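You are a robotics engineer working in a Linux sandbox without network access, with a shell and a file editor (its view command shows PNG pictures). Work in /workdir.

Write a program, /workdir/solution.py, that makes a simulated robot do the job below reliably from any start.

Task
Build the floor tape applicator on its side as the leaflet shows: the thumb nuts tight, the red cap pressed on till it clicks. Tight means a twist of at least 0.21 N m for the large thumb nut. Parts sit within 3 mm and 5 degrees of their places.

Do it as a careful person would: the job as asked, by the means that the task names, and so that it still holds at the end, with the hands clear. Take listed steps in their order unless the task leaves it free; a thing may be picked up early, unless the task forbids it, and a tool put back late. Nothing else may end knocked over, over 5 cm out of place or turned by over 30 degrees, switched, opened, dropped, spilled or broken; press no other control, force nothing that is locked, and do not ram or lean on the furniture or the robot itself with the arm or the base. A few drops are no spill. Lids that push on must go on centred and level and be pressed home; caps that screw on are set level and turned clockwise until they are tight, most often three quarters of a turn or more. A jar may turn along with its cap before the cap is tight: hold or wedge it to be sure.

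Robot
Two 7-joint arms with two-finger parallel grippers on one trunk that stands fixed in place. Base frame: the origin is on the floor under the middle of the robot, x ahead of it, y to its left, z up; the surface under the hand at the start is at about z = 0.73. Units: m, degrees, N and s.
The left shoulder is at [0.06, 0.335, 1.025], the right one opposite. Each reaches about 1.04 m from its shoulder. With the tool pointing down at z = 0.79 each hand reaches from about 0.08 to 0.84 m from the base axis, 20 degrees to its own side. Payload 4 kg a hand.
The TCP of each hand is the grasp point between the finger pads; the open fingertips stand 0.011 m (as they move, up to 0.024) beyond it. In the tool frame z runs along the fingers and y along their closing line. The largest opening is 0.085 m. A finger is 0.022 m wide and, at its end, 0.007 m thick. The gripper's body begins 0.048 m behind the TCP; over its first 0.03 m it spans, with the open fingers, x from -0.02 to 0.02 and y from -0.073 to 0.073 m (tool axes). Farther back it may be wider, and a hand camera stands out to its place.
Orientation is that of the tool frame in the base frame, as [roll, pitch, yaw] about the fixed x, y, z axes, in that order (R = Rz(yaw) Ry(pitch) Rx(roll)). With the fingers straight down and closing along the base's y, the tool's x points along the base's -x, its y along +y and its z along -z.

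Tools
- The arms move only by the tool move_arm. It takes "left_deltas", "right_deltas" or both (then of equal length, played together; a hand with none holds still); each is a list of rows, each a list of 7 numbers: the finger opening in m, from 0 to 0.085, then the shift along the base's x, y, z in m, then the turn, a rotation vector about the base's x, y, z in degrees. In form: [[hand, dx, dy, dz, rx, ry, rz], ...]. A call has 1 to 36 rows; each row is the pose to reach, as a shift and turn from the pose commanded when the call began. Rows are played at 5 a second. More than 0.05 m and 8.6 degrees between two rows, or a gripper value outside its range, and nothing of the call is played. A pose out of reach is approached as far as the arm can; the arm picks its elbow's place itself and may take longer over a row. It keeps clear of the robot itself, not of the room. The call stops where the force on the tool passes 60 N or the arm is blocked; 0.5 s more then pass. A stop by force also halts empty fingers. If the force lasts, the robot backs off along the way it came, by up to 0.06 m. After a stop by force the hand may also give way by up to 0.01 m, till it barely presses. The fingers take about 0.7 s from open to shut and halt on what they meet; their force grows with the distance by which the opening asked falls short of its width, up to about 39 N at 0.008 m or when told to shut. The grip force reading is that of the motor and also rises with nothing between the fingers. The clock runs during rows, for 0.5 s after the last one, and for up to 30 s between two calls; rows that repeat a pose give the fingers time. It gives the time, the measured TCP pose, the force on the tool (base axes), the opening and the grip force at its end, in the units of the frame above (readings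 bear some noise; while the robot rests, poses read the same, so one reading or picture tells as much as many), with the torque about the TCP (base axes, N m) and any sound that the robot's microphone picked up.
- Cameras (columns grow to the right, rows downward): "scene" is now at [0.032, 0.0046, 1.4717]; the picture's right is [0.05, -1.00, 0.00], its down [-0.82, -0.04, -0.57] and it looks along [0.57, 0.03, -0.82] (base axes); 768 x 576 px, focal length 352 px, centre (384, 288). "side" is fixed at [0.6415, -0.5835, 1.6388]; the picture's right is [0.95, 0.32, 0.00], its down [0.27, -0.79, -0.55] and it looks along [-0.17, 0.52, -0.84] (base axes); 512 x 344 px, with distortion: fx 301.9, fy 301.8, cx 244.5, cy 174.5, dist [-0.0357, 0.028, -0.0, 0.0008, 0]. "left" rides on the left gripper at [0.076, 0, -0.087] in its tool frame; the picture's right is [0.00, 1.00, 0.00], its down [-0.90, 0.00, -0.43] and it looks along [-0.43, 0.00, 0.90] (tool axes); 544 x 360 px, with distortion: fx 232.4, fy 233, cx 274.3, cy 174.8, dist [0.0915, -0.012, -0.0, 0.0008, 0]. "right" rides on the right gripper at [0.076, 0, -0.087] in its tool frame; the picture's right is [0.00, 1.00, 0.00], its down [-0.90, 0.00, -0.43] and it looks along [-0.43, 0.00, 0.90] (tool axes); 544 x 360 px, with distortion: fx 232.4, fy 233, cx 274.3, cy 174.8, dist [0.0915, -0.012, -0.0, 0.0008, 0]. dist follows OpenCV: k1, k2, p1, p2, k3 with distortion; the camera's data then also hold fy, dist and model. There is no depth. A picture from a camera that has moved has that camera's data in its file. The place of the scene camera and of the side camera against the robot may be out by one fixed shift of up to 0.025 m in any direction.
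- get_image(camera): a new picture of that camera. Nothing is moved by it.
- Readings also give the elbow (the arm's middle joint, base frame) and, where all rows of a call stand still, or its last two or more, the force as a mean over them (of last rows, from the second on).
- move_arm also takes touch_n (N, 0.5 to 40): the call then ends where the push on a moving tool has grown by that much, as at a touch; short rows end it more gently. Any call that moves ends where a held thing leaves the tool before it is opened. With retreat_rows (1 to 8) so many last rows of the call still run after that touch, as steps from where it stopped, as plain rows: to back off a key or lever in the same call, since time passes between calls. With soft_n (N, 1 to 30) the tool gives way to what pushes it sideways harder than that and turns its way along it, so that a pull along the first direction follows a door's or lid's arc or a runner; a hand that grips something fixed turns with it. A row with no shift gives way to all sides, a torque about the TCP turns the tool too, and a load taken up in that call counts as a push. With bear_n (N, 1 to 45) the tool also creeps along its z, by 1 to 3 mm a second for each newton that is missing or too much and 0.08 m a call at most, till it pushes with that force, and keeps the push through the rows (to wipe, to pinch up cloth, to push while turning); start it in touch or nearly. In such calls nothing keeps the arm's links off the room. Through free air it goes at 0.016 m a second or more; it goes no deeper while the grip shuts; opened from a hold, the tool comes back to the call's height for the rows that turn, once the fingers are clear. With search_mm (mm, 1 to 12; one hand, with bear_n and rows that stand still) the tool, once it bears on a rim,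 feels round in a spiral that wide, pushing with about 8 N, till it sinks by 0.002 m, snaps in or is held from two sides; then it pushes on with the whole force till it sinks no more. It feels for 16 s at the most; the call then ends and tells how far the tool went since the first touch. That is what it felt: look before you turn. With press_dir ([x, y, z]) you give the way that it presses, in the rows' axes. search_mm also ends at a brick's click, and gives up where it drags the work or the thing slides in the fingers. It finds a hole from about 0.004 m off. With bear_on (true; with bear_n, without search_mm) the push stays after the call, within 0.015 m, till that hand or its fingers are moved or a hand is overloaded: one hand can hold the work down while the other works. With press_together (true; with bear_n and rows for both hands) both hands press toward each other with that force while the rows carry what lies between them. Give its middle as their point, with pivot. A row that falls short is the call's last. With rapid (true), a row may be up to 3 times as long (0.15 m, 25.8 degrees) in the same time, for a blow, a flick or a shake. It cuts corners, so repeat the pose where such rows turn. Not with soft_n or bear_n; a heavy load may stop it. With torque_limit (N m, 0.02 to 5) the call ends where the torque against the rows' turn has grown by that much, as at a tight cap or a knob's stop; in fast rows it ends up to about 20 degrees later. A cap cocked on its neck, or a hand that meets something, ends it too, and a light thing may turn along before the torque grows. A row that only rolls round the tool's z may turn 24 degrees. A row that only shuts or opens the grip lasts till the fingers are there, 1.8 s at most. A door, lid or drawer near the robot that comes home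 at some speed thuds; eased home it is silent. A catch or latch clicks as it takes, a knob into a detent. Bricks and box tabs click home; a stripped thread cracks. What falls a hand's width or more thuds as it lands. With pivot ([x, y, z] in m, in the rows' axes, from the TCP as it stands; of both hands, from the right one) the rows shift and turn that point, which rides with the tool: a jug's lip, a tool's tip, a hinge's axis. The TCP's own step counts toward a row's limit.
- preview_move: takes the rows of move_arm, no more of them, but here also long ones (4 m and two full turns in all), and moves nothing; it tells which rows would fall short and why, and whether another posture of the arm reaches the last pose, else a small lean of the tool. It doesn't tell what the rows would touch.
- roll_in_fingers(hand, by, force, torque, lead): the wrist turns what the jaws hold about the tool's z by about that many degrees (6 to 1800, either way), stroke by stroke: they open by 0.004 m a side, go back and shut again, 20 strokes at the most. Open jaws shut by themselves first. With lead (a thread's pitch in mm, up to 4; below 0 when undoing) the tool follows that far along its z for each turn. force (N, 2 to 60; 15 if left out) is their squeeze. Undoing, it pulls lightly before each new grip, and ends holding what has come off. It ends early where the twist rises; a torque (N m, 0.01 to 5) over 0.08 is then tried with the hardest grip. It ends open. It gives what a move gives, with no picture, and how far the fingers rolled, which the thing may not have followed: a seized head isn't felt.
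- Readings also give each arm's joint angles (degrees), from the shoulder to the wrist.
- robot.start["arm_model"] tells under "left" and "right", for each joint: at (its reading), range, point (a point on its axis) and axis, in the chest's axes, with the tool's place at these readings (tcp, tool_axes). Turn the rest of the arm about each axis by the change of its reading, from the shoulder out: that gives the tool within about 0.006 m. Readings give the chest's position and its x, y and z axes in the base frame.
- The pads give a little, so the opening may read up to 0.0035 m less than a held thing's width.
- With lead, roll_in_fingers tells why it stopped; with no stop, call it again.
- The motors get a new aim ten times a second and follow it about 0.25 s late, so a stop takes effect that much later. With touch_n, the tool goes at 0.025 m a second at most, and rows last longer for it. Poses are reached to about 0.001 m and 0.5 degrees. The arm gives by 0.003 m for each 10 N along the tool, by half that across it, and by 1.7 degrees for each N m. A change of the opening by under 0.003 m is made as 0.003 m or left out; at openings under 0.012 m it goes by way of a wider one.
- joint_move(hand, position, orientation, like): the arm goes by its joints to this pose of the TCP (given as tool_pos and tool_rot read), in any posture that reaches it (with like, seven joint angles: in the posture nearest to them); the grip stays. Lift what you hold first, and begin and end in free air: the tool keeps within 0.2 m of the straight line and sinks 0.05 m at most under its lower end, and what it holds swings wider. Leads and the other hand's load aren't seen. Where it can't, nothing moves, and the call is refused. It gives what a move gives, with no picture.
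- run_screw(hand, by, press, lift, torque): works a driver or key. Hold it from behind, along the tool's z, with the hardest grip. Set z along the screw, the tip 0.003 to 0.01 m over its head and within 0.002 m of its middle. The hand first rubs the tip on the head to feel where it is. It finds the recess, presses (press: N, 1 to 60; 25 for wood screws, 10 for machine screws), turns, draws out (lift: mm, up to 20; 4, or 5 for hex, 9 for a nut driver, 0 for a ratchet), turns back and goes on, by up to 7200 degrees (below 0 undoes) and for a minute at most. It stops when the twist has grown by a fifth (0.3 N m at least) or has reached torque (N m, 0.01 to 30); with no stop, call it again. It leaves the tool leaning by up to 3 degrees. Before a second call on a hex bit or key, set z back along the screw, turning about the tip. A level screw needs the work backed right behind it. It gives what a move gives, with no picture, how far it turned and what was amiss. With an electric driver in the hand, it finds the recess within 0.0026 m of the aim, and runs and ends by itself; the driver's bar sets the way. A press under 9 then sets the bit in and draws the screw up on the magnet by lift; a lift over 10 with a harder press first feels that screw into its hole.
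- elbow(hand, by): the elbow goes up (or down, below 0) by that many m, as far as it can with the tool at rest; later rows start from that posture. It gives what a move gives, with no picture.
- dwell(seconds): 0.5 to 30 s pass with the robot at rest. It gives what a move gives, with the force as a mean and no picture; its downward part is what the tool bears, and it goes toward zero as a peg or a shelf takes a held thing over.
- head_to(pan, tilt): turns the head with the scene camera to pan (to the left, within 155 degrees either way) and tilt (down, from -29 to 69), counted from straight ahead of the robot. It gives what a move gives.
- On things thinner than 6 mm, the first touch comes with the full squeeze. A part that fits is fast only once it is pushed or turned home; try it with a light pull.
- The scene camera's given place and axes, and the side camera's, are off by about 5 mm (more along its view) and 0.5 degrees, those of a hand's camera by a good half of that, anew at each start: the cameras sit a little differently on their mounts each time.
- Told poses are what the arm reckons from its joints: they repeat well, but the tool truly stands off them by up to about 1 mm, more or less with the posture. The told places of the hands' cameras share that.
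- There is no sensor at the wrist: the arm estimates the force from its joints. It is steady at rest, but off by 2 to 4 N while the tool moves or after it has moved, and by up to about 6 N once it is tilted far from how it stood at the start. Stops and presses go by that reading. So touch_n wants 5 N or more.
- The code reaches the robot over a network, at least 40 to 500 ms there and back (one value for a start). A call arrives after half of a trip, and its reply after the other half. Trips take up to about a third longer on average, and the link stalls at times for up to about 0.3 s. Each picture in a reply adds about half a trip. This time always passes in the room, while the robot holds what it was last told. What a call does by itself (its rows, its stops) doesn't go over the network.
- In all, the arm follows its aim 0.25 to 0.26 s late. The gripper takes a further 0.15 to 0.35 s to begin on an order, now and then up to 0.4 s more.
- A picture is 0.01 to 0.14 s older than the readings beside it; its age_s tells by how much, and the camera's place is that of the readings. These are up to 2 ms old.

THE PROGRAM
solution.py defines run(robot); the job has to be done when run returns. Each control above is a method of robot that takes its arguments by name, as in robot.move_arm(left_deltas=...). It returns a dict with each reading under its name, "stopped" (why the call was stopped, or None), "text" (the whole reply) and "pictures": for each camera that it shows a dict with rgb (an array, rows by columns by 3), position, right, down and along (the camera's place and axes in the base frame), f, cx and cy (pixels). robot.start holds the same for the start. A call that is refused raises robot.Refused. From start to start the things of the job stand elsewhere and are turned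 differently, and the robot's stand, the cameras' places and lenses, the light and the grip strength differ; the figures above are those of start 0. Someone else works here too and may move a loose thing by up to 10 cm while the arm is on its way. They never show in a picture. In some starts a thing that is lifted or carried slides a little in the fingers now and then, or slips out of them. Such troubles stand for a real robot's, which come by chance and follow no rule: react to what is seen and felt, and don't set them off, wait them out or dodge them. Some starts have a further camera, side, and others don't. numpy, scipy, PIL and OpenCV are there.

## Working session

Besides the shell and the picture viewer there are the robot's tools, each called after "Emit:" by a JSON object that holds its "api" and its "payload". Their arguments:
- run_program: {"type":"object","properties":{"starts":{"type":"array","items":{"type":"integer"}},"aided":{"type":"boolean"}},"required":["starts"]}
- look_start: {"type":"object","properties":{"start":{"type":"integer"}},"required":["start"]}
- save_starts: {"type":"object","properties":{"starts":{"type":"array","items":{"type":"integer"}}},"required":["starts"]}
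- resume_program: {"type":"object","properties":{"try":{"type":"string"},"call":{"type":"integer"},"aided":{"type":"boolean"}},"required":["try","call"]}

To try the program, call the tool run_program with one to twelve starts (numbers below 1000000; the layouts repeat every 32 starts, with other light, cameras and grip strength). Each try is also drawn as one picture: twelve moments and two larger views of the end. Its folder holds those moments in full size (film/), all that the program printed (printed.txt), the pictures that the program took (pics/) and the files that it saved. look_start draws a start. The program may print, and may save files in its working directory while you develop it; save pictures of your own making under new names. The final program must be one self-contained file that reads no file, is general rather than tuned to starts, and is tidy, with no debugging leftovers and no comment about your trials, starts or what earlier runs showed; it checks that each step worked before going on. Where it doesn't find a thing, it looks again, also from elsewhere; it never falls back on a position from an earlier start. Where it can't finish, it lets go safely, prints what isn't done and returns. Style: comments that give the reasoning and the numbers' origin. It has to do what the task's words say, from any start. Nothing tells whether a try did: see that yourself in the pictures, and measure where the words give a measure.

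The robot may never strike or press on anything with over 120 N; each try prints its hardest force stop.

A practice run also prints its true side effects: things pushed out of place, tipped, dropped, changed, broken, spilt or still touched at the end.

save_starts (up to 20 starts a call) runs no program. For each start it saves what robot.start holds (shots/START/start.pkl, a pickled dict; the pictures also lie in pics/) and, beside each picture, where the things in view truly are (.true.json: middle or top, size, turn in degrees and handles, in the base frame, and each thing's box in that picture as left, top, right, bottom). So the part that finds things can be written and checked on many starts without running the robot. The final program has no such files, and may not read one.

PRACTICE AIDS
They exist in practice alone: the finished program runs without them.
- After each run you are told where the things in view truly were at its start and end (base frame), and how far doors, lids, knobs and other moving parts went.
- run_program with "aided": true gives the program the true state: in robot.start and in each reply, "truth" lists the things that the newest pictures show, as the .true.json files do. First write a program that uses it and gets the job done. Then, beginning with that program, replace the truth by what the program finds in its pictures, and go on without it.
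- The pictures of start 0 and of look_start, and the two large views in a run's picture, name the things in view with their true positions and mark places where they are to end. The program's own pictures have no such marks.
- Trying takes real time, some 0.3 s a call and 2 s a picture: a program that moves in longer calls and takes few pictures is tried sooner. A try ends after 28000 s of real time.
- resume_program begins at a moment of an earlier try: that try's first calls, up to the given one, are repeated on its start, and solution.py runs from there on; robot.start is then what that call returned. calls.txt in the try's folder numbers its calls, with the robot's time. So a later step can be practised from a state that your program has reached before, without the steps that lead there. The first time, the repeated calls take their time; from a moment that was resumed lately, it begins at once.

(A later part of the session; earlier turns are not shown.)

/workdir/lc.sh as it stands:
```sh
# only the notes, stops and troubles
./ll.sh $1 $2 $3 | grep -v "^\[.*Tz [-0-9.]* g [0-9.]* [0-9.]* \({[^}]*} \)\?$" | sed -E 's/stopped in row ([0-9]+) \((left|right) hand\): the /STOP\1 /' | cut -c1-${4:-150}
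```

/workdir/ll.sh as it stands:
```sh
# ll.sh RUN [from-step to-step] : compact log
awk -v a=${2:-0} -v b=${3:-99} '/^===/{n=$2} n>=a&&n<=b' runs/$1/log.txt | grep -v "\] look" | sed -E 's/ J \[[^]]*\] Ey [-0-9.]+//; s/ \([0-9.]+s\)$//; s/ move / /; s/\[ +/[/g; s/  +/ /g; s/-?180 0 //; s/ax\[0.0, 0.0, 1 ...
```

Emit:
{"api": "run_program", "payload": {"starts": [16,17,18,19,20]}}

```text
start 16: the program ran to its end; ended at 1506 s after 704 calls; force stops 0; side effects: none; picture: runs/031_start16/film.png
truly, at the start (base frame, m): applicator wheel middle [0.731, 0.428, 0.738], turned -85.0 degrees; applicator wheel middle [0.672, 0.324, 0.748], turned -30.0 degrees; axle spacer middle [0.638, 0.127, 0.761], turned 1.0 degrees; pressure roller middle [0.397, -0.255, 0.777], turned -57.0 degrees; guide roller middle [0.497, -0.338, 0.777], turned 7.0 degrees; spool disc middle [0.578, -0.23, 0.75], turned -90.0 degrees; blue court tape roll middle [0.387, -0.383, 0.765], turned -130.0 degrees; spool hub middle [0.578, -0.355, 0.765], turned -90.0 degrees; applicator handle middle [0.573, 0.364, 0.777], turned -90.0 degrees; side frame middle [0.446, 0.345, 0.752], turned -90.0 degrees; steel washer middle [0.668, 0.005, 0.749], turned -90.0 degrees; steel washer middle [0.668, -0.05, 0.749], turned -90.0 degrees; steel washer middle [0.668, -0.105, 0.749], turned -90.0 degrees; large thumb nut middle [0.68, -0.153, 0.747], turned 173.0 degrees; large thumb nut middle [0.676, -0.215, 0.747], turned 21.0 degrees; large thumb nut middle [0.668, -0.301, 0.747], turned -90.0 degrees
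truly, at the end (base frame, m): applicator wheel middle [0.432, 0.095, 0.818], turned -79.0 degrees; applicator wheel middle [0.433, 0.095, 0.76], turned -11.0 degrees; axle spacer middle [0.433, 0.094, 0.789], turned 21.0 degrees; pressure roller middle [0.441, -0.085, 0.789], turned -68.0 degrees; guide roller middle [0.437, -0.01, 0.789], turned -49.0 degrees; spool disc middle [0.533, 0.006, 0.762], turned -57.0 degrees; blue court tape roll middle [0.533, 0.007, 0.781], turned -97.0 degrees; spool hub middle [0.533, 0.006, 0.801], turned -57.0 degrees; applicator handle middle [0.578, 0.165, 0.789], turned 49.0 degrees; side frame middle [0.485, 0.013, 0.83], turned -86.0 degrees; steel washer middle [0.532, 0.111, 0.835], turned -93.0 degrees; steel washer middle [0.44, -0.085, 0.835], turned -33.0 degrees; steel washer middle [0.432, 0.094, 0.835], turned 154.0 degrees; large thumb nut middle [0.532, 0.111, 0.843], turned 47.0 degrees; large thumb nut middle [0.44, -0.085, 0.844], turned 25.0 degrees; large thumb nut middle [0.433, 0.095, 0.844], turned 153.0 degrees
red cap on S: the red cap isn't on its stud
The applicator is built.

start 17: the program ran to its end; ended at 2329 s after 1422 calls; force stops 0; side effects: none; picture: runs/031_start17/film.png
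truly, at the start (base frame, m): applicator wheel middle [0.703, 0.32, 0.748], turned -90.0 degrees; applicator wheel middle [0.781, 0.247, 0.738], turned 8.0 degrees; axle spacer middle [0.723, 0.076, 0.761], turned 63.0 degrees; pressure roller middle [0.542, -0.313, 0.777], turned -177.0 degrees; guide roller middle [0.485, -0.293, 0.777], turned 110.0 degrees; spool disc middle [0.628, -0.33, 0.75], turned -90.0 degrees; blue court tape roll middle [0.465, -0.463, 0.765], turned -124.0 degrees; spool hub middle [0.628, -0.455, 0.765], turned -90.0 degrees; applicator handle middle [0.623, 0.264, 0.777], turned -90.0 degrees; side frame middle [0.496, 0.245, 0.752], turned -90.0 degrees; steel washer middle [0.718, -0.095, 0.749], turned -90.0 degrees; steel washer middle [0.718, -0.15, 0.749], turned -90.0 degrees; steel washer middle [0.718, -0.205, 0.749], turned -90.0 degrees; large thumb nut middle [0.77, -0.394, 0.737], turned -159.0 degrees; large thumb nut middle [0.742, -0.322, 0.747], turned 8.0 degrees; large thumb nut middle [0.718, -0.401, 0.747], turned -90.0 degrees
truly, at the end (base frame, m): applicator wheel middle [0.505, 0.017, 0.76], turned -101.0 degrees; applicator wheel middle [0.504, 0.017, 0.818], turned -1.0 degrees; axle spacer middle [0.504, 0.017, 0.789], turned 47.0 degrees; pressure roller middle [0.465, -0.158, 0.789], turned 157.0 degrees; guide roller middle [0.482, -0.086, 0.789], turned 135.0 degrees; spool disc middle [0.578, -0.095, 0.762], turned -8.0 degrees; blue court tape roll middle [0.579, -0.095, 0.781], turned 114.0 degrees; spool hub middle [0.579, -0.095, 0.801], turned -58.0 degrees; applicator handle middle [0.664, 0.047, 0.789], turned 34.0 degrees; side frame middle [0.535, -0.076, 0.83], turned -101.0 degrees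; steel washer middle [0.604, 0.007, 0.835], turned 177.0 degrees; steel washer middle [0.465, -0.159, 0.835], turned -49.0 degrees; steel washer middle [0.505, 0.017, 0.835], turned 116.0 degrees; large thumb nut middle [0.604, 0.007, 0.843], turned 78.0 degrees; large thumb nut middle [0.465, -0.159, 0.844], turned -62.0 degrees; large thumb nut middle [0.504, 0.017, 0.844], turned 129.0 degrees
tape roll on S: the right arm was stopped: stopped in row 2 (right hand): the held thing left the tool; the commanded pose is now the measured one
spool hub on S: the right arm was stopped: stopped in row 4 (right hand): the held thing left the tool; the commanded pose is now the measured one
thumb nut on A: the nut on A doesn't get tight
thumb nut on H: the nut on H doesn't get tight
The applicator is built.

start 18: the program ran to its end; ended at 1314 s after 715 calls; force stops 0; side effects: none; picture: runs/031_start18/film.png
truly, at the start (base frame, m): applicator wheel middle [0.725, 0.43, 0.743], turned 30.0 degrees; applicator wheel middle [0.637, 0.403, 0.748], turned -95.0 degrees; axle spacer middle [0.664, 0.209, 0.761], turned 179.0 degrees; pressure roller middle [0.464, -0.22, 0.777], turned -103.0 degrees; guide roller middle [0.432, -0.128, 0.777], turned 3.0 degrees; spool disc middle [0.578, -0.23, 0.75], turned -90.0 degrees; blue court tape roll middle [0.461, -0.374, 0.765], turned 177.0 degrees; spool hub middle [0.588, -0.343, 0.765], turned 89.0 degrees; applicator handle middle [0.573, 0.364, 0.777], turned -90.0 degrees; side frame middle [0.446, 0.345, 0.752], turned -90.0 degrees; steel washer middle [0.668, 0.005, 0.749], turned -90.0 degrees; steel washer middle [0.668, -0.05, 0.749], turned -90.0 degrees; steel washer middle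 [0.668, -0.105, 0.749], turned -90.0 degrees; large thumb nut middle [0.648, 0.094, 0.747], turned 162.0 degrees; large thumb nut middle [0.331, -0.243, 0.744], turned -72.0 degrees; large thumb nut middle [0.679, -0.33, 0.747], turned 89.0 degrees
truly, at the end (base frame, m): applicator wheel middle [0.44, 0.1, 0.818], turned 37.0 degrees; applicator wheel middle [0.44, 0.101, 0.76], turned -106.0 degrees; axle spacer middle [0.44, 0.1, 0.789], turned -166.0 degrees; pressure roller middle [0.435, -0.079, 0.789], turned -119.0 degrees; guide roller middle [0.437, -0.004, 0.789], turned -69.0 degrees; spool disc middle [0.534, 0.005, 0.762], turned -61.0 degrees; blue court tape roll middle [0.535, 0.006, 0.781], turned -151.0 degrees; spool hub middle [0.534, 0.005, 0.801], turned 119.0 degrees; applicator handle middle [0.59, 0.16, 0.789], turned 45.0 degrees; side frame middle [0.488, 0.015, 0.83], turned -90.0 degrees; steel washer middle [0.54, 0.11, 0.835], turned -101.0 degrees; steel washer middle [0.435, -0.079, 0.835], turned -39.0 degrees; steel washer middle [0.44, 0.101, 0.835], turned 150.0 degrees; large thumb nut middle [0.435, -0.079, 0.844], turned -91.0 degrees; large thumb nut middle [0.54, 0.11, 0.843], turned 135.0 degrees; large thumb nut middle [0.44, 0.101, 0.844], turned -31.0 degrees
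The applicator is built.

start 19: the program ran to its end; ended at 1275 s after 704 calls; force stops 0; side effects: none; picture: runs/031_start19/film.png
truly, at the start (base frame, m): applicator wheel middle [0.657, 0.095, 0.748], turned 104.0 degrees; applicator wheel middle [0.659, 0.282, 0.748], turned 41.0 degrees; axle spacer middle [0.641, -0.045, 0.761], turned -176.0 degrees; pressure roller middle [0.442, -0.343, 0.777], turned 102.0 degrees; guide roller middle [0.404, -0.285, 0.777], turned -42.0 degrees; spool disc middle [0.578, -0.33, 0.75], turned -90.0 degrees; blue court tape roll middle [0.378, -0.468, 0.765], turned 157.0 degrees; spool hub middle [0.551, -0.474, 0.765], turned 78.0 degrees; applicator handle middle [0.573, 0.264, 0.777], turned -90.0 degrees; side frame middle [0.446, 0.245, 0.752], turned -90.0 degrees; steel washer middle [0.668, -0.095, 0.749], turned -90.0 degrees; steel washer middle [0.668, -0.15, 0.749], turned -90.0 degrees; steel washer middle [0.668, -0.205, 0.749], turned -90.0 degrees; large thumb nut middle [0.717, -0.432, 0.737], turned 58.0 degrees; large thumb nut middle [0.668, -0.338, 0.747], turned -90.0 degrees; large thumb nut middle [0.668, -0.401, 0.747], turned -90.0 degrees
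truly, at the end (base frame, m): applicator wheel middle [0.444, 0.003, 0.76], turned 119.0 degrees; applicator wheel middle [0.444, 0.003, 0.818], turned 13.0 degrees; axle spacer middle [0.445, 0.003, 0.789], turned 35.0 degrees; pressure roller middle [0.437, -0.176, 0.789], turned 86.0 degrees; guide roller middle [0.44, -0.102, 0.789], turned -114.0 degrees; spool disc middle [0.537, -0.093, 0.762], turned -62.0 degrees; blue court tape roll middle [0.538, -0.093, 0.781], turned -174.0 degrees; spool hub middle [0.537, -0.093, 0.801], turned -154.0 degrees; applicator handle middle [0.596, 0.06, 0.789], turned 43.0 degrees; side frame middle [0.491, -0.082, 0.83], turned -91.0 degrees; steel washer middle [0.545, 0.011, 0.835], turned 170.0 degrees; steel washer middle [0.436, -0.177, 0.835], turned -39.0 degrees; steel washer middle [0.444, 0.004, 0.835], turned 148.0 degrees; large thumb nut middle [0.544, 0.011, 0.843], turned -52.0 degrees; large thumb nut middle [0.444, 0.003, 0.844], turned 149.0 degrees; large thumb nut middle [0.436, -0.177, 0.844], turned -77.0 degrees
wheel on A: the wheel isn't where it was
The applicator is built.

start 20: the program ran to its end; ended at 1844 s after 880 calls; force stops 0; side effects: none; picture: runs/031_start20/film.png
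truly, at the start (base frame, m): applicator wheel middle [0.777, 0.322, 0.738], turned 13.0 degrees; applicator wheel middle [0.77, 0.215, 0.743], turned -114.0 degrees; axle spacer middle [0.696, -0.007, 0.761], turned -177.0 degrees; pressure roller middle [0.481, -0.338, 0.777], turned -118.0 degrees; guide roller middle [0.434, -0.412, 0.777], turned -132.0 degrees; spool disc middle [0.627, -0.321, 0.75], turned -6.0 degrees; blue court tape roll middle [0.473, -0.512, 0.765], turned 72.0 degrees; spool hub middle [0.628, -0.455, 0.765], turned -90.0 degrees; applicator handle middle [0.623, 0.263, 0.777], turned -90.0 degrees; side frame middle [0.496, 0.245, 0.752], turned -90.0 degrees; steel washer middle [0.718, -0.095, 0.749], turned -90.0 degrees; steel washer middle [0.718, -0.15, 0.749], turned -90.0 degrees; steel washer middle [0.718, -0.205, 0.749], turned -90.0 degrees; large thumb nut middle [0.668, -0.061, 0.747], turned 165.0 degrees; large thumb nut middle [0.718, -0.338, 0.747], turned -90.0 degrees; large thumb nut middle [0.718, -0.401, 0.747], turned -90.0 degrees
truly, at the end (base frame, m): applicator wheel middle [0.487, -0.004, 0.818], turned 0.0 degrees; applicator wheel middle [0.486, -0.004, 0.76], turned -96.0 degrees; axle spacer middle [0.487, -0.004, 0.789], turned 84.0 degrees; pressure roller middle [0.49, -0.183, 0.789], turned -41.0 degrees; guide roller middle [0.489, -0.108, 0.789], turned -170.0 degrees; spool disc middle [0.585, -0.094, 0.762], turned 37.0 degrees; blue court tape roll middle [0.585, -0.093, 0.781], turned 115.0 degrees; spool hub middle [0.585, -0.094, 0.801], turned 69.0 degrees; applicator handle middle [0.635, 0.062, 0.789], turned 47.0 degrees; side frame middle [0.538, -0.086, 0.83], turned -88.0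 degrees; steel washer middle [0.586, 0.01, 0.835], turned -172.0 degrees; steel washer middle [0.49, -0.183, 0.835], turned -35.0 degrees; steel washer middle [0.486, -0.004, 0.835], turned 152.0 degrees; large thumb nut middle [0.486, -0.003, 0.844], turned 123.0 degrees; large thumb nut middle [0.489, -0.183, 0.844], turned -73.0 degrees; large thumb nut middle [0.586, 0.01, 0.843], turned 137.0 degrees
red cap on S: the red cap doesn't go on its stud
red cap on S: the red cap isn't on its stud
red cap on S: there was no room to grip the red cap
red cap on S: the red cap isn't on its stud
red cap on S: there was no room to grip the red cap
red cap on S: the red cap isn't on its stud
red cap on S: there was no room to grip the red cap
red cap on S: the red cap isn't on its stud
The applicator is built.
```

```bash
cd /workdir && ./ll.sh 031_start16 13 13 | cut -c1-150 | head -48
```

```text
=== 13 red cap S call 329 t629.5
 # choose red cap [753.7 -384.9 737.6]  right pitch -12 d6 p6 cost 0.85 direct True 
[330] t634.5 r [750.5 -386.4 901.3] [180 -12 15] F [-0.2 -0.2 0.2] Tz 0.18 g 50.5 0.2 
 # choose red cap [752.1 -385.6 737.6]  right pitch -12 d6 p6 cost 0.85 direct True 
[332] t637.7 r [747.9 -387.1 781.5] [180 -12 15] F [-1.8 -0.4 0.9] Tz 0.22 g 32.5 0.0 
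[334] t639.4 r [748.8 -385.9 775.4] [180 -12 15] F [-1.2 -0.2 1.1] Tz 0.16 g 32.5 0.1 
[335] t641.2 r [747.8 -387. 757.6] [180 -12 15] F [0.1 0.6 0.2] Tz 0.12 g 32.5 0.0 {'touch_n': 8} 
[336] t642.9 r [747.9 -386.9 758.3] [180 -12 15] F [0.5 0.4 0.9] Tz 0.15 g 19.7 33.7 
[337] t644.6 r [747.9 -386.7 770.4] [180 -12 15] F [0.4 -0.1 0.6] Tz 0.08 g 19.7 33.1 
 # take held [-2. -0.1 27.8] ax[0.206, 0.002, -0.979]
[338] t647.0 r [748. -388.2 903.5] [180 -12 15] F [-1.4 0. -0.7] Tz 0.14 g 19.7 33.1 
[339] t649.9 r [634.6 -180.6 903.3] [-180 -7 71] F [-0.1 -1. 0.9] Tz 0.04 g 19.7 32.5 
[340] t652.6 r [534.2 1.2 903.1] [180 -12 120] F [-1.7 0.2 -0.2] Tz 0.09 g 19.7 32.8 
 # measure_held slid[] q1.13 [-2.6 -0.2 27.8] ax[0.206, 0.002, -0.978] 
 # track [437.3 99.7 740.5] -89.88 q0.81 
[342] t655.2 r [534.3 1.8 880. ] [180 -12 120] F [-1.1 0.4 0.2] Tz 0.09 g 19.7 32.5 
 # measure_held slid[] q1.36 [-3.4 -0.3 28.6] ax[0.307, 0.003, -0.952] 
 # track [437.3 99.4 740.6] -89.82 q0.80 
[344] t657.3 r [535.7 0.2 877.7] [180 -18 120] F [-0.9 -0.3 0.3] Tz 0.09 g 19.7 32.8 
[345] t660.3 r [535.8 -0.1 873.5] [180 -18 120] F [-1. -0.6 1.3] Tz 0.08 g 19.7 32.6 {'touch_n': 7} stopped in row 11 (right hand): the force on the t
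[346] t673.5 r [527.7 -8. 869.1] [180 -18 120] F [0. -2. 5.6] Tz 0.11 g 19.7 32.4 {'bear_n': 7, 'press_dir': [0, 0, -1], 'search_mm': 3} ['the right t
[347] t674.8 r [527.1 -7. 870.2] [180 -18 120] F [-0.8 -0.2 1.5] Tz 0.07 g 19.7 33.1 
[348] t676.1 r [527.1 -7.4 872.4] [180 -18 120] F [-0.9 0. 1.4] Tz 0.0 g 19.7 33.1 
[349] t677.1 r [527.5 -7.5 869.4] [180 -18 120] F [-0.9 -0.4 1.5] Tz -0.01 g 19.7 32.6 {'touch_n': 10} 
[350] t679.1 r [527.7 -7.7 869.3] [180 -18 120] F [-1. -1.3 2.1] Tz -0.04 g 19.7 32.8 {'touch_n': 6} stopped in row 6 (right hand): the force on the t
[351] t683.8 r [528.2 -7.3 868.9] [179 -18 120] F [-1.4 -2.6 8.6] Tz -0.09 g 19.7 32.7 {'bear_n': 8, 'press_dir': [0, 0, -1]} 
[352] t685.0 r [527.5 -7.4 869.4] [180 -18 120] F [-0.1 -1. 1.9] Tz -0.07 g 19.7 33.0 
[353] t686.2 r [526.9 -7.4 871.4] [180 -18 120] F [-0.6 -1.1 0.8] Tz -0.08 g 19.7 32.7 
[354] t687.3 r [526.8 -7.5 869.4] [180 -18 120] F [-0.6 -1.1 0.7] Tz -0.04 g 19.7 32.9 {'touch_n': 10} 
[355] t689.4 r [526.9 -7.7 869.3] [180 -18 120] F [-1.3 -1.8 1.1] Tz -0.08 g 19.7 32.8 {'touch_n': 6} stopped in row 6 (right hand): the force on the 
[356] t690.8 r [527.1 -7.2 880.9] [180 -18 120] F [-0.5 -1.6 -0.3] Tz 0.04 g 19.7 32.9 
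[357] t691.9 r [527.5 -6.5 880.1] [-180 -18 120] F [-0.1 -1. -0.3] Tz 0.08 g 19.7 32.5 
 # measure_held slid[] q1.60 [-3.1 -0.4 28.6] ax[0.304, 0.003, -0.953] 
 # track [437.4 99.4 740.5] -89.77 q0.80 
[359] t694.0 r [527.7 -6.9 877.9] [-180 -18 120] F [0. -1.5 -0.4] Tz 0.14 g 19.7 32.6 
[360] t697.0 r [527.7 -6.7 869.3] [180 -18 120] F [-1.9 -1.7 3.9] Tz 0.09 g 19.7 33.3 {'touch_n': 7} 
[361] t699.2 r [528.2 -7.2 869.2] [180 -18 120] F [-1.1 -1.7 1.2] Tz 0.02 g 19.7 32.9 {'touch_n': 6} stopped in row 7 (right hand): the force on the t
[362] t703.9 r [528.5 -7. 868.9] [180 -18 121] F [-3.2 -3.1 8.4] Tz 0.05 g 19.7 32.5 {'bear_n': 8, 'press_dir': [0, 0, -1]} 
[363] t705.2 r [528.6 -6.9 869.1] [180 -18 120] F [-0.9 -1. 0.7] Tz 0.03 g 19.7 33.1 
[364] t706.4 r [528.2 -7.3 871.5] [180 -18 120] F [-0.7 -1.1 -0.2] Tz 0.0 g 19.7 32.6 
[365] t707.7 r [528.7 -7.1 869.1] [180 -18 120] F [-0.3 -1.7 2.1] Tz 0.08 g 19.7 32.7 {'touch_n': 10} 
[366] t709.7 r [528.6 -7.5 869.1] [180 -18 120] F [-0.1 -1.9 1.3] Tz 0.06 g 19.7 32.6 {'touch_n': 6} stopped in row 6 (right hand): the force on the t
[367] t711.4 r [528.7 -7.2 869.1] [180 -18 120] F [0.1 -1.2 0.6] Tz 0.07 g 28.4 0.0 
[368] t713.0 r [527.9 -7.1 902.2] [180 -18 120] F [-0.5 -1.2 -0.3] Tz -0.11 g 28.4 0.1 
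 # track [437.1 99.8 740.6] -89.73 q0.82 
 # on_stud 0.33
[370] t717.3 r [531.8 6. 930.4] [60] F [-0.3 1.6 1. ] Tz 0.07 g 85.3 0.1 
 # track [436.9 99.7 740.5] -89.70 q0.79 
```

```bash
cd /workdir && ./lc.sh 031_start20 13 13 160 | grep -v "# track"
```

```text
=== 13 red cap S call 335 t599.3
 # choose red cap [804.7 -487.6 739.9] ax[-0.12, 0.05, 0.99] right pitch -12 d6 p6 cost 0.78 direct True 
 # choose red cap [805.5 -488.2 737.2] ax[-0.0, 0.0, 1.0] right pitch -24 d6 p6 cost 1.40 direct True 
 # take held [-4.7 -0. 28.8] ax[0.407, 0.0, -0.914]
 # measure_held slid[] q1.41 [-4.6 -0. 29.6] ax[0.404, 0.0, -0.915] 
 # measure_held slid[] q1.44 [-4.7 -0. 29.6] ax[0.404, 0.0, -0.915] 
[351] t628.3 r [585.7 -101.8 873.8] [180 -24 105] F [-1.2 -0.4 0.6] Tz -0.12 g 19.9 29.5 {'touch_n': 7} STOP10 force on the tool changed by as mu 
[352] t645.6 r [581.7 -105.7 873. ] [180 -24 106] F [1.9 1.7 5.9] Tz -0.07 g 19.6 29.5 {'bear_n': 7, 'press_dir': [0, 0, -1], 'search_mm': 3} ['the right tool w
 # measure_held slid[] q1.55 [-6.7 -0.1 29.5] ax[0.409, 0.001, -0.913] 
[360] t655.7 r [585.4 -100.4 873.9] [180 -24 105] F [1.9 -0.5 0.6] Tz 0.09 g 19.6 29.6 {'touch_n': 7} STOP11 force on the tool changed by as mu 
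[361] t673.0 r [580.4 -98.6 872.7] [180 -24 107] F [-0.2 -1.3 5.3] Tz -0.09 g 19.6 29.8 {'bear_n': 7, 'press_dir': [0, 0, -1], 'search_mm': 3} ['the right tool 
 # measure_held slid[] q1.38 [-5.1 0. 28.8] ax[0.405, 0.0, -0.914] 
[369] t683.5 r [585.7 -101.9 872.9] [-180 -24 105] F [0.3 -0.3 0.7] Tz -0.01 g 19.6 29.7 {'touch_n': 7} STOP11 force on the tool changed by as mu 
[370] t700.8 r [581.1 -100.6 871.8] [179 -24 106] F [0.4 -3. 5.9] Tz -0.1 g 19.6 29.5 {'bear_n': 7, 'press_dir': [0, 0, -1], 'search_mm': 3} ['the right tool we
 # measure_held slid[] q1.29 [-5.2 0.1 28.8] ax[0.407, -0.0, -0.913] 
[377] t710.1 r [586.3 -102.3 872.1] [180 -24 105] F [-0.4 0.6 0. ] Tz 0.04 g 19.6 29.9 {'touch_n': 7} STOP11 force on the tool changed by as mu 
[378] t727.5 r [584.9 -101.5 871.6] [180 -24 105] F [-0.7 -5.6 5.9] Tz 0.04 g 19.6 29.4 {'bear_n': 7, 'press_dir': [0, 0, -1], 'search_mm': 3} ['the right tool 
 # measure_held slid[] q1.47 [-5.8 0.1 28.8] ax[0.41, -0.0, -0.912] 
[387] t739.4 r [586.2 -101.4 871. ] [-180 -24 105] F [0. -0.9 -1.4] Tz -0.05 g 19.6 29.7 {'touch_n': 6} STOP6 force on the tool changed by as muc 
[393] t750.2 r [586.5 -101.8 871.2] [180 -24 105] F [-0.7 0.7 -0.2] Tz -0.01 g 19.6 30.2 {'touch_n': 6} STOP6 force on the tool changed by as muc 
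!!! red cap on S: the red cap doesn't go on its stud
 # measure_held slid[] q1.28 [-6.3 0.1 28.8] ax[0.408, -0.0, -0.913] 
 # choose red cap [586.9 -237.6 747.2]  right pitch 0 d6 p6 cost 0.25 direct True 
 # choose red cap [587.1 -237.6 747.2]  right pitch 0 d6 p6 cost 0.25 direct True 
 # take held [0. 0. 26.4] ax[0.0, 0.0, -1.0]
 # measure_held slid[] q1.38 [-2.7 0.1 27.3] ax[0.32, -0.001, -0.947] 
 # measure_held slid[] q1.55 [-2.9 0.1 27.2] ax[0.322, -0.001, -0.947] 
 # measure_held slid[] q1.45 [-2.9 0.3 27.2] ax[0.322, -0.001, -0.947] 
[422] t793.2 r [586.6 -99.6 872.1] [180 -19 121] F [-0.2 0.9 -0.6] Tz 0.05 g 19.6 29.8 {'touch_n': 7} STOP10 force on the tool changed by as mu 
[423] t810.5 r [584. -109.1 866.7] [180 -19 122] F [-3.2 -2.8 6.1] Tz 0.04 g 19.6 29.6 {'bear_n': 7, 'press_dir': [0, 0, -1], 'search_mm': 3} ['the right tool w
[427] t815.4 r [584.1 -108.2 867.6] [180 -19 120] F [0.4 0.3 -1.2] Tz 0.06 g 19.6 28.9 {'touch_n': 6} STOP5 force on the tool changed by as muc 
[431] t824.2 r [585.1 -108.3 866.3] [-180 -18 120] F [-0.8 -1. 1.4] Tz 0.0 g 19.6 30.4 {'touch_n': 6} STOP7 force on the tool changed by as muc 
 # on_stud 0.27
 # on_stud 0.3
 # on_stud 0.19
 # look_at_seat None
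!!! red cap on S: the red cap isn't on its stud
 # add_found ('red cap', ('red cap [593.1 -116.7 821.8] ax[-0.33, 0.31, -0.89]', ''))
 # pushing (np.float64(8.5), True, array([593., -116., 857.]), array([45., -78., 0.]), array([0.4, 0. , -0.9]))
!!! red cap on S: there was no room to grip the red cap
 # on_stud 0.0
 # on_stud 0.21
 # on_stud 0.16
 # look_at_seat None
!!! red cap on S: the red cap isn't on its stud
 # add_found ('red cap', ('red cap [590.6 -118.1 821.9] ax[-0.32, 0.45, -0.84]', ''))
 # pushing (np.float64(8.8), True, array([590., -118., 859.]), array([16., -89., 0.]), array([0.4, 0. , -0.9]))
!!! red cap on S: there was no room to grip the red cap
 # on_stud 0.12
 # on_stud 0.14
 # on_stud 0.09
 # look_at_seat None
!!! red cap on S: the red cap isn't on its stud
 # add_found ('red cap', ('red cap [589.4 -118.3 821.8] ax[-0.17, 0.57, -0.8]', ''))
 # pushing (np.float64(9.4), True, array([589., -118., 859.]), array([-16., -89., 0.]), array([0.4, 0. , -0.9]))
!!! red cap on S: there was no room to grip the red cap
 # on_stud 0.0
 # on_stud 0.27
 # on_stud 0.21
 # look_at_seat None
!!! red cap on S: the red cap isn't on its stud
 # add_found ('red cap', ('red cap [595. -146.7 815.9] ax[-1.0, 0.02, 0.08]', ''))
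 # choose red cap [595. -146.7 815.9] ax[-1.0, 0.02, 0.08] right pitch -60 d6 p6 cost 7.26 direct True 
 # choose red cap [596.9 -146.8 814.3] ax[-1.0, 0.02, 0.09] right pitch -60 d6 p6 cost 6.88 direct True 
 # take held [-6.9 0. 22.4] ax[0.866, -0.0, -0.5]
 # measure_held slid[] q1.71 [-8.3 -0.1 22.3] ax[0.867, -0.0, -0.498] 
 # measure_held slid[] q1.61 [-8.8 -0.3 22.2] ax[0.868, -0.0, -0.497] 
 # on_stud 1.74
 # look_at_seat (True, array([-0. , -0.6, 0.2]), '')
[587] t1206.3 r [585.9 -94.6 875.4] [84] F [-6.2 -4.2 28.1] Tz 0.18 g 0.0 20.2 {'bear_n': 28, 'press_dir': [0, 0, -1]} ['heard: snap']
 # on_stud 1.68
 # look_at_seat (True, array([0.6, -0.1, 0.3]), '')
```

View /workdir/runs/031_start20/film.png

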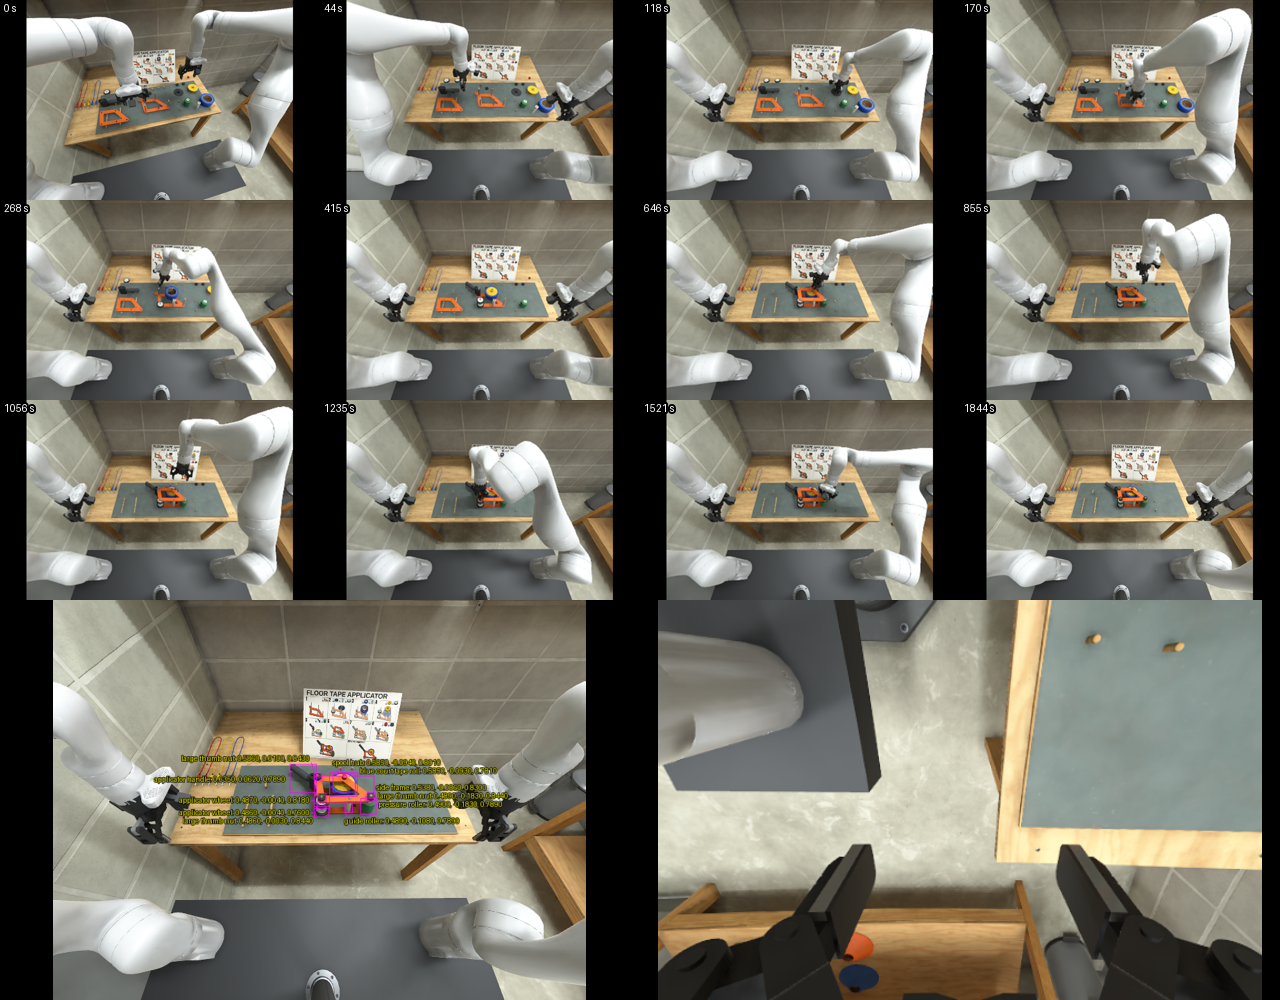

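```bash
cd /workdir && grep -n "def right_way_up" -A32 src/d_view.py; grep -n "CAP_HEIGHT" src/b_shapes.py; cat t29.py; cat rl.py; ls runs/031_start16 | head -30; for s in 17 18 19; do ./lc.sh 031_start$s 13 13 160 | grep "choose\|snap"; done
```

```text
283:def right_way_up(cap, views):
284-    """The cap, turned over if its hole shows at the other end. The hole is at most half as bright as the ring round
285-    it, while the dome is brightest in its middle."""
286-    circle, wrong = outline(CAP.solids[0], 0.01, 0.004)[1], 0.0
287-    for view in views:
288-        facing = cap.axis @ unit(view.p - cap.middle)
289-        end = (facing > 0) * CAP.height * UP
290-        inner, outer = (view.project(cap.point(end + r * circle)) for r in (0.0025, 0.007))
291-        if abs(facing) > 0.25 and sample(view.free, outer, cv2.INTER_NEAREST).all():
292-            darker = (sample(view.tint, outer) - sample(view.tint, inner))[:, 0].mean()
293-            wrong += facing * np.clip(darker - 0.2, -0.2, 0.2) / view.pixel_size(cap.middle) ** 2
294-    return cap.moved(0, turn(180 * cap.R[:, 0])) if wrong > 0 else cap
171:CAP_HEIGHT = 17  # with its low dome, which shows no edges
from rl import *
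import sys
# crops round a point: H run:n@x,y,z ...
ims=[];lab=[]
h=int(sys.argv[1])
for spec in sys.argv[2:]:
    run,r=spec.split(':'); D={d['n']:d for d in shots(run)}
    for item in r.split('/'):
        n,*at=item.split('@'); d=D[int(n)]; v=mkview(d)
        p=np.array(eval(at[0]))*MM if at else d['hand'][0]+0.02*d['hand'][1][:,2]
        ims.append(crop(v,p,[],h,max(1,160//h))); lab.append(n)
mont(ims,4,'v/a.png',lab)
from lib import *
def restore(run,n):
    S=pickle.load(open(f'runs/{run}/state.pkl','rb')); st=[s for s in S.values() if s['n']==n][0]
    SH={s.name:s for s in (BASE,*RESTS)}; un=lambda t: Body(SH[t[0]],t[1],t[2])
    b=Bench(un(st['base'])); b.mat_z=st['mat_z']; b.mounted=[un(t) for t in st['mounted']]; b.loose=[un(t) for t in st['loose']]
    b.mat,b.table=st['geo'][:2]; b.bare=[s['geo'][2] for s in S.values() if s['geo'][2] is not None][0]
    if b.bare[1].dtype!=bool:
        b.bare=(b.bare[0],b.bare[1]>0); L=b.loose; b.loose=[un(t) for t in list(S.values())[0]['loose']]; b.add_bare_places(); b.loose=L
    b.leaflet=[Body(Shape("leaflet", solid("white", 1, 0, LEAFLET_HEIGHT, (0, -h*1e3), (0, h*1e3)), step=10),p,R) for h,p,R in st['leaf']]
    cams={}
    for h,c in zip(('left','right'),st['cams']): cams[h]=Camera(); cams[h].mount,cams[h].mat=c[:2]
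    D={d['n']:d for d in shots(run)}
    return b,(lambda k:(mkview(D[k],cams[D[k]['cam']]))),D
def tb(d,name): return [tbody(t) for t in d['truth'] if name in t['name']]
calls.txt
film
film.png
log.txt
pics
printed.txt
shots00.pkl
shots01.pkl
shots02.pkl
shots03.pkl
solution.py
state.pkl
 # choose red cap [704.9 -459.5 747.1]  right pitch 0 d6 p6 cost 0.41 direct True 
 # choose red cap [704.4 -459.5 747.1]  right pitch 0 d6 p6 cost 0.41 direct True 
[402] t658.5 r [585.7 -94.6 875.1] [179 0 84] F [-5.3 -2. 27.5] Tz 0.15 g 0.0 12.5 {'bear_n': 28, 'press_dir': [0, 0, -1]} ['heard: snap']
 # choose red cap [699.1 -243.1 742.8] ax[0.04, 0.01, 1.0] right pitch 0 d6 p6 cost 0.72 direct True 
 # choose red cap [698.4 -240. 746.2] ax[0.17, 0.0, 0.98] right pitch -12 d6 p6 cost 0.65 direct True 
[356] t601.3 r [537.1 4.1 876. ] [95] F [-5.2 -5.6 27.6] Tz 0.04 g 0.0 13.9 {'bear_n': 28, 'press_dir': [0, 0, -1]} ['heard: snap']
 # choose red cap [681.7 -477.7 750. ] ax[-0.03, 0.01, 1.0] right pitch 0 d6 p6 cost 0.49 direct True 
 # choose red cap [681.7 -477.3 747.1] ax[-0.0, -0.0, 1.0] right pitch 0 d6 p6 cost 0.36 direct True 
[369] t615.4 r [538.2 -92.9 876.1] [87] F [-7.4 -7.2 27.8] Tz -0.11 g 0.0 24.5 {'bear_n': 28, 'press_dir': [0, 0, -1]} ['heard: snap']
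```

```bash
cd /workdir && export OMP_NUM_THREADS=1 && grep -A14 "=== 13" runs/031_start16/log.txt | grep look; grep -A22 "=== 13" runs/031_start20/log.txt | grep look;  grep "\[4[01][0-9]\] look" runs/031_start20/log.txt; sed -n 1,130p src/d_view.py
```

```text
[331] look right
[333] look right
[337] look right
[339] look right
[347] look right
[349] look right
[405] look right
[408] look right
[415] look right
[418] look right

# ----------------------------------------------------------------------------------------------------------------------
# Pictures
# ----------------------------------------------------------------------------------------------------------------------

# Means and spreads of (log brightness, log red/green, log blue/green) less the mat's, from close-ups in varied light.
# Counted from the mat, they hold whatever the camera's exposure and colour cast.
COLOURS = {"mat": [(-0.1, 0, 0), (0.25, 0.02, 0.018)], "wood": [(0.2, 0.26, -0.32), (0.4, 0.04, 0.07)],
           "orange": [(0, 0.68, -0.45), (0.5, 0.13, 0.22)], "red": [(-0.7, 1.2, -0.12), (0.6, 0.2, 0.13)],
           "yellow": [(0.1, 0.26, -1.0), (0.5, 0.07, 0.2)], "green": [(-0.6, -0.55, -0.45), (0.5, 0.13, 0.12)],
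           "blue": [(-0.3, -0.35, 0.62), (0.6, 0.15, 0.15)], "white": [(0.7, 0.07, 0.01), (0.15, 0.03, 0.03)],
           "steel": [(0.4, 0.09, 0), (0.25, 0.035, 0.04)], "dark": [(-0.7, 0.07, 0.035), (0.5, 0.03, 0.035)],
           "brass": [(-0.3, 0.28, -0.7), (0.5, 0.1, 0.25)], "hole": [(-1.5, 0, 0), (0.25, 9, 9)]}


class Camera:
    """What is learnt about a camera: its mount's error (shift and turn in its own axes) and the mat's colour in it."""

    def __init__(self):
        self.mount, self.mat = np.zeros(6), None


class View:
    def __init__(self, picture, camera, hand=None):
        self.rgb, self.camera = np.asarray(picture["rgb"], np.float32), camera
        self.told_p = np.array(picture["position"], float)
        self.told_R = Rotation.from_matrix(np.column_stack([picture[k] for k in ("right", "down", "along")])).as_matrix()
        self.focal = np.array([picture["f"], picture.get("fy", picture["f"])])
        self.centre = np.array([picture["cx"], picture["cy"]], float)
        self.dist = np.array(picture.get("dist", np.zeros(5)), float)
        self.remount()
        log = np.log(cv2.GaussianBlur(self.rgb, (0, 0), 0.6) + 4)
        self.tint, self.colours = log @ np.float32([[1 / 3, 1, 0], [1 / 3, -1, -1], [1 / 3, 0, 1]]), {}
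        # Where the picture shows the room, and not its own border or the hand that carries the camera.
        self.free = np.zeros(self.rgb.shape[:2], np.uint8)
        self.free[3:-3, 3:-3] = 255
        if hand:
            p, R, gap = hand
            for low, high in gripper_boxes(gap)[:6]:
                corners = grid(*np.linspace(low - MM, high + MM, 4).T).reshape(-1, 3)
                for mirror in ([1, 1, 1], [1, -1, 1]):
                    self.blank(self.free, p + (corners * mirror) @ R.T)

    def remount(self):
        self.p = self.told_p + self.told_R @ self.camera.mount[:3]
        self.R = self.told_R @ Rotation.from_rotvec(self.camera.mount[3:]).as_matrix()

    def project(self, points):
        q = (points - self.p) @ self.R
        x, y = np.moveaxis(q[..., :2] / np.maximum(q[..., 2:], 1e-3), -1, 0)
        k1, k2, p1, p2, k3 = self.dist
        r2 = np.minimum(x * x + y * y, 3.0)  # beyond the picture's corners the polynomial would fold back
        k = 1 + r2 * (k1 + r2 * (k2 + r2 * k3))
        x, y = np.clip(x, -9, 9), np.clip(y, -9, 9)
        return self.centre + self.focal * np.stack([x * k + 2 * p1 * x * y + p2 * (r2 + 2 * x * x),
                                                    y * k + 2 * p2 * x * y + p1 * (r2 + 2 * y * y)], -1)

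    def blank(self, image, points):
        """Clears the image within the convex outline of the points."""
        cv2.fillConvexPoly(image, cv2.convexHull(np.round(self.project(points)).astype(np.int32)), 0)

    def pixel_size(self, point):
        return max((point - self.p) @ self.R[:, 2], 0.02) / self.focal[0]

    def colour(self, name):
        """A grey image: how much more each pixel looks like this colour than like the mat, the table, the frames or
        none of them."""
        if self.camera.mat is None:
            # Till the mat is known only the frames can be told: their red is twice their green, the table's 1.3 times.
            return np.uint8(255 * ramp(self.tint[..., 1], 0.35, 0.55))
        if name not in self.colours:
            tint = np.maximum(self.tint - self.camera.mat, np.float32([-1.5, -9, -1.2]))  # in deep shade the grain rules
            far = {key: length((tint - np.float32(COLOURS[key][0])) / np.float32(COLOURS[key][1]))
                   for key in {name, "mat", "wood", "orange"}}
            own = far.pop(name)
            self.colours[name] = np.uint8(255 * ramp(np.minimum(np.min(list(far.values()), 0), 3.5) - own, -0.5, 1))
            if name == "dark":  # black sides take on the tint of what is near them
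                self.colours[name] = np.maximum(self.colours[name], self.colour("hole"))
        return self.colours[name]

    def unexplained(self, bodies, sought=None):
        """The free part of the picture without what these bodies cover.

        A part that is sought may lie on them. Then only what stands above its middle, or looks like it, is left out.
        """
        mask = self.free.copy()
        alike = set(sought.shape.colours) if sought else set()
        alike |= {"steel", "white"} if alike & {"steel", "white"} else set()
        for body in bodies:
            size = body.shape.reach / self.pixel_size(body.middle)
            if length(self.project(body.middle) - self.centre) > self.centre[0] * 1.3 + size:
                continue
            for colour, hull in zip(body.shape.colours, body.shape.hulls):
                level = sought.middle[2] if sought and colour not in alike - {None} else 0.0
                points = body.point(hull)
                if points[:, 2].max() > level:
                    self.blank(mask, np.maximum(points, [-np.inf, -np.inf, level]))
        return mask


def sample(image, uv, how=cv2.INTER_LINEAR):
    """The image's values at an array of pixel places, with bytes counted from 0 to 1; 0 outside it."""
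    flat = uv.reshape(-1, 2).astype(np.float32)
    padded = np.vstack([flat, np.zeros((-len(flat) % 512 + 512, 2), np.float32)]).reshape(-1, 512, 2)
    values = cv2.remap(image, padded, None, how).reshape(-1, *image.shape[2:])[:len(flat)]
    return values.reshape(uv.shape[:-1] + image.shape[2:]) / np.float32(255 if image.dtype == np.uint8 else 1)


def match_edges(view, body, reach, others=()):
    """Looks for the strongest edge within so many pixels across each edge of the body that the view should show.

    Returns a row for each point that was looked for: the point, the pixel found for it (or NaN) and the edge's normal.
    """
    rows = body.edges(view.p)
    rows = rows[rows[:, 9] > (reach + 1.5) * view.pixel_size(body.middle)]  # a crease too near the outline would take it
    plate = body.shape in (BASE, FRAME)
    if plate:
        # A plate's upper outline is sharp, while shadow blurs its foot.
        rows = rows[np.isinf(rows[:, 9]) & ((rows[:, :3] - body.middle) @ body.axis > 0.49 * body.shape.height)]
    for other in others:
        # Others are taken a little thicker, to keep off their edges, but not so that they hide what lies on them.
        ahead = rows[:, :3] + 0.004 * unit(view.p - rows[:, :3])
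        rows = rows[~other.hides(ahead, view.p, 1.2 * MM)]
    uv = view.project(rows[:, :3])
    normal = unit(view.project(rows[:, :3] + 1e-4 * rows[:, 3:6]) - uv)[:, ::-1] * [1, -1]
    normal *= np.sign(((view.project(rows[:, :3] + 1e-4 * rows[:, 6:9]) - uv) * normal).sum(1))[:, None]
    shown = sample(view.free, uv[:, None] + np.array([-1.5, 1.5])[:, None] * normal[:, None], cv2.INTER_NEAREST).all(1)
    rows, uv, normal = rows[shown], uv[shown], normal[shown]
    if not len(rows):
        return np.zeros((0, 7))
```

```bash
cd /workdir && export OMP_NUM_THREADS=1 && python3 t29.py 40 031_start16:331@752,-385,738/333@752,-385,738 031_start20:337@805,-488,738/339@805,-488,738/347/405@587,-237,747/408@587,-237,747/415
```

```text
(no output)
```

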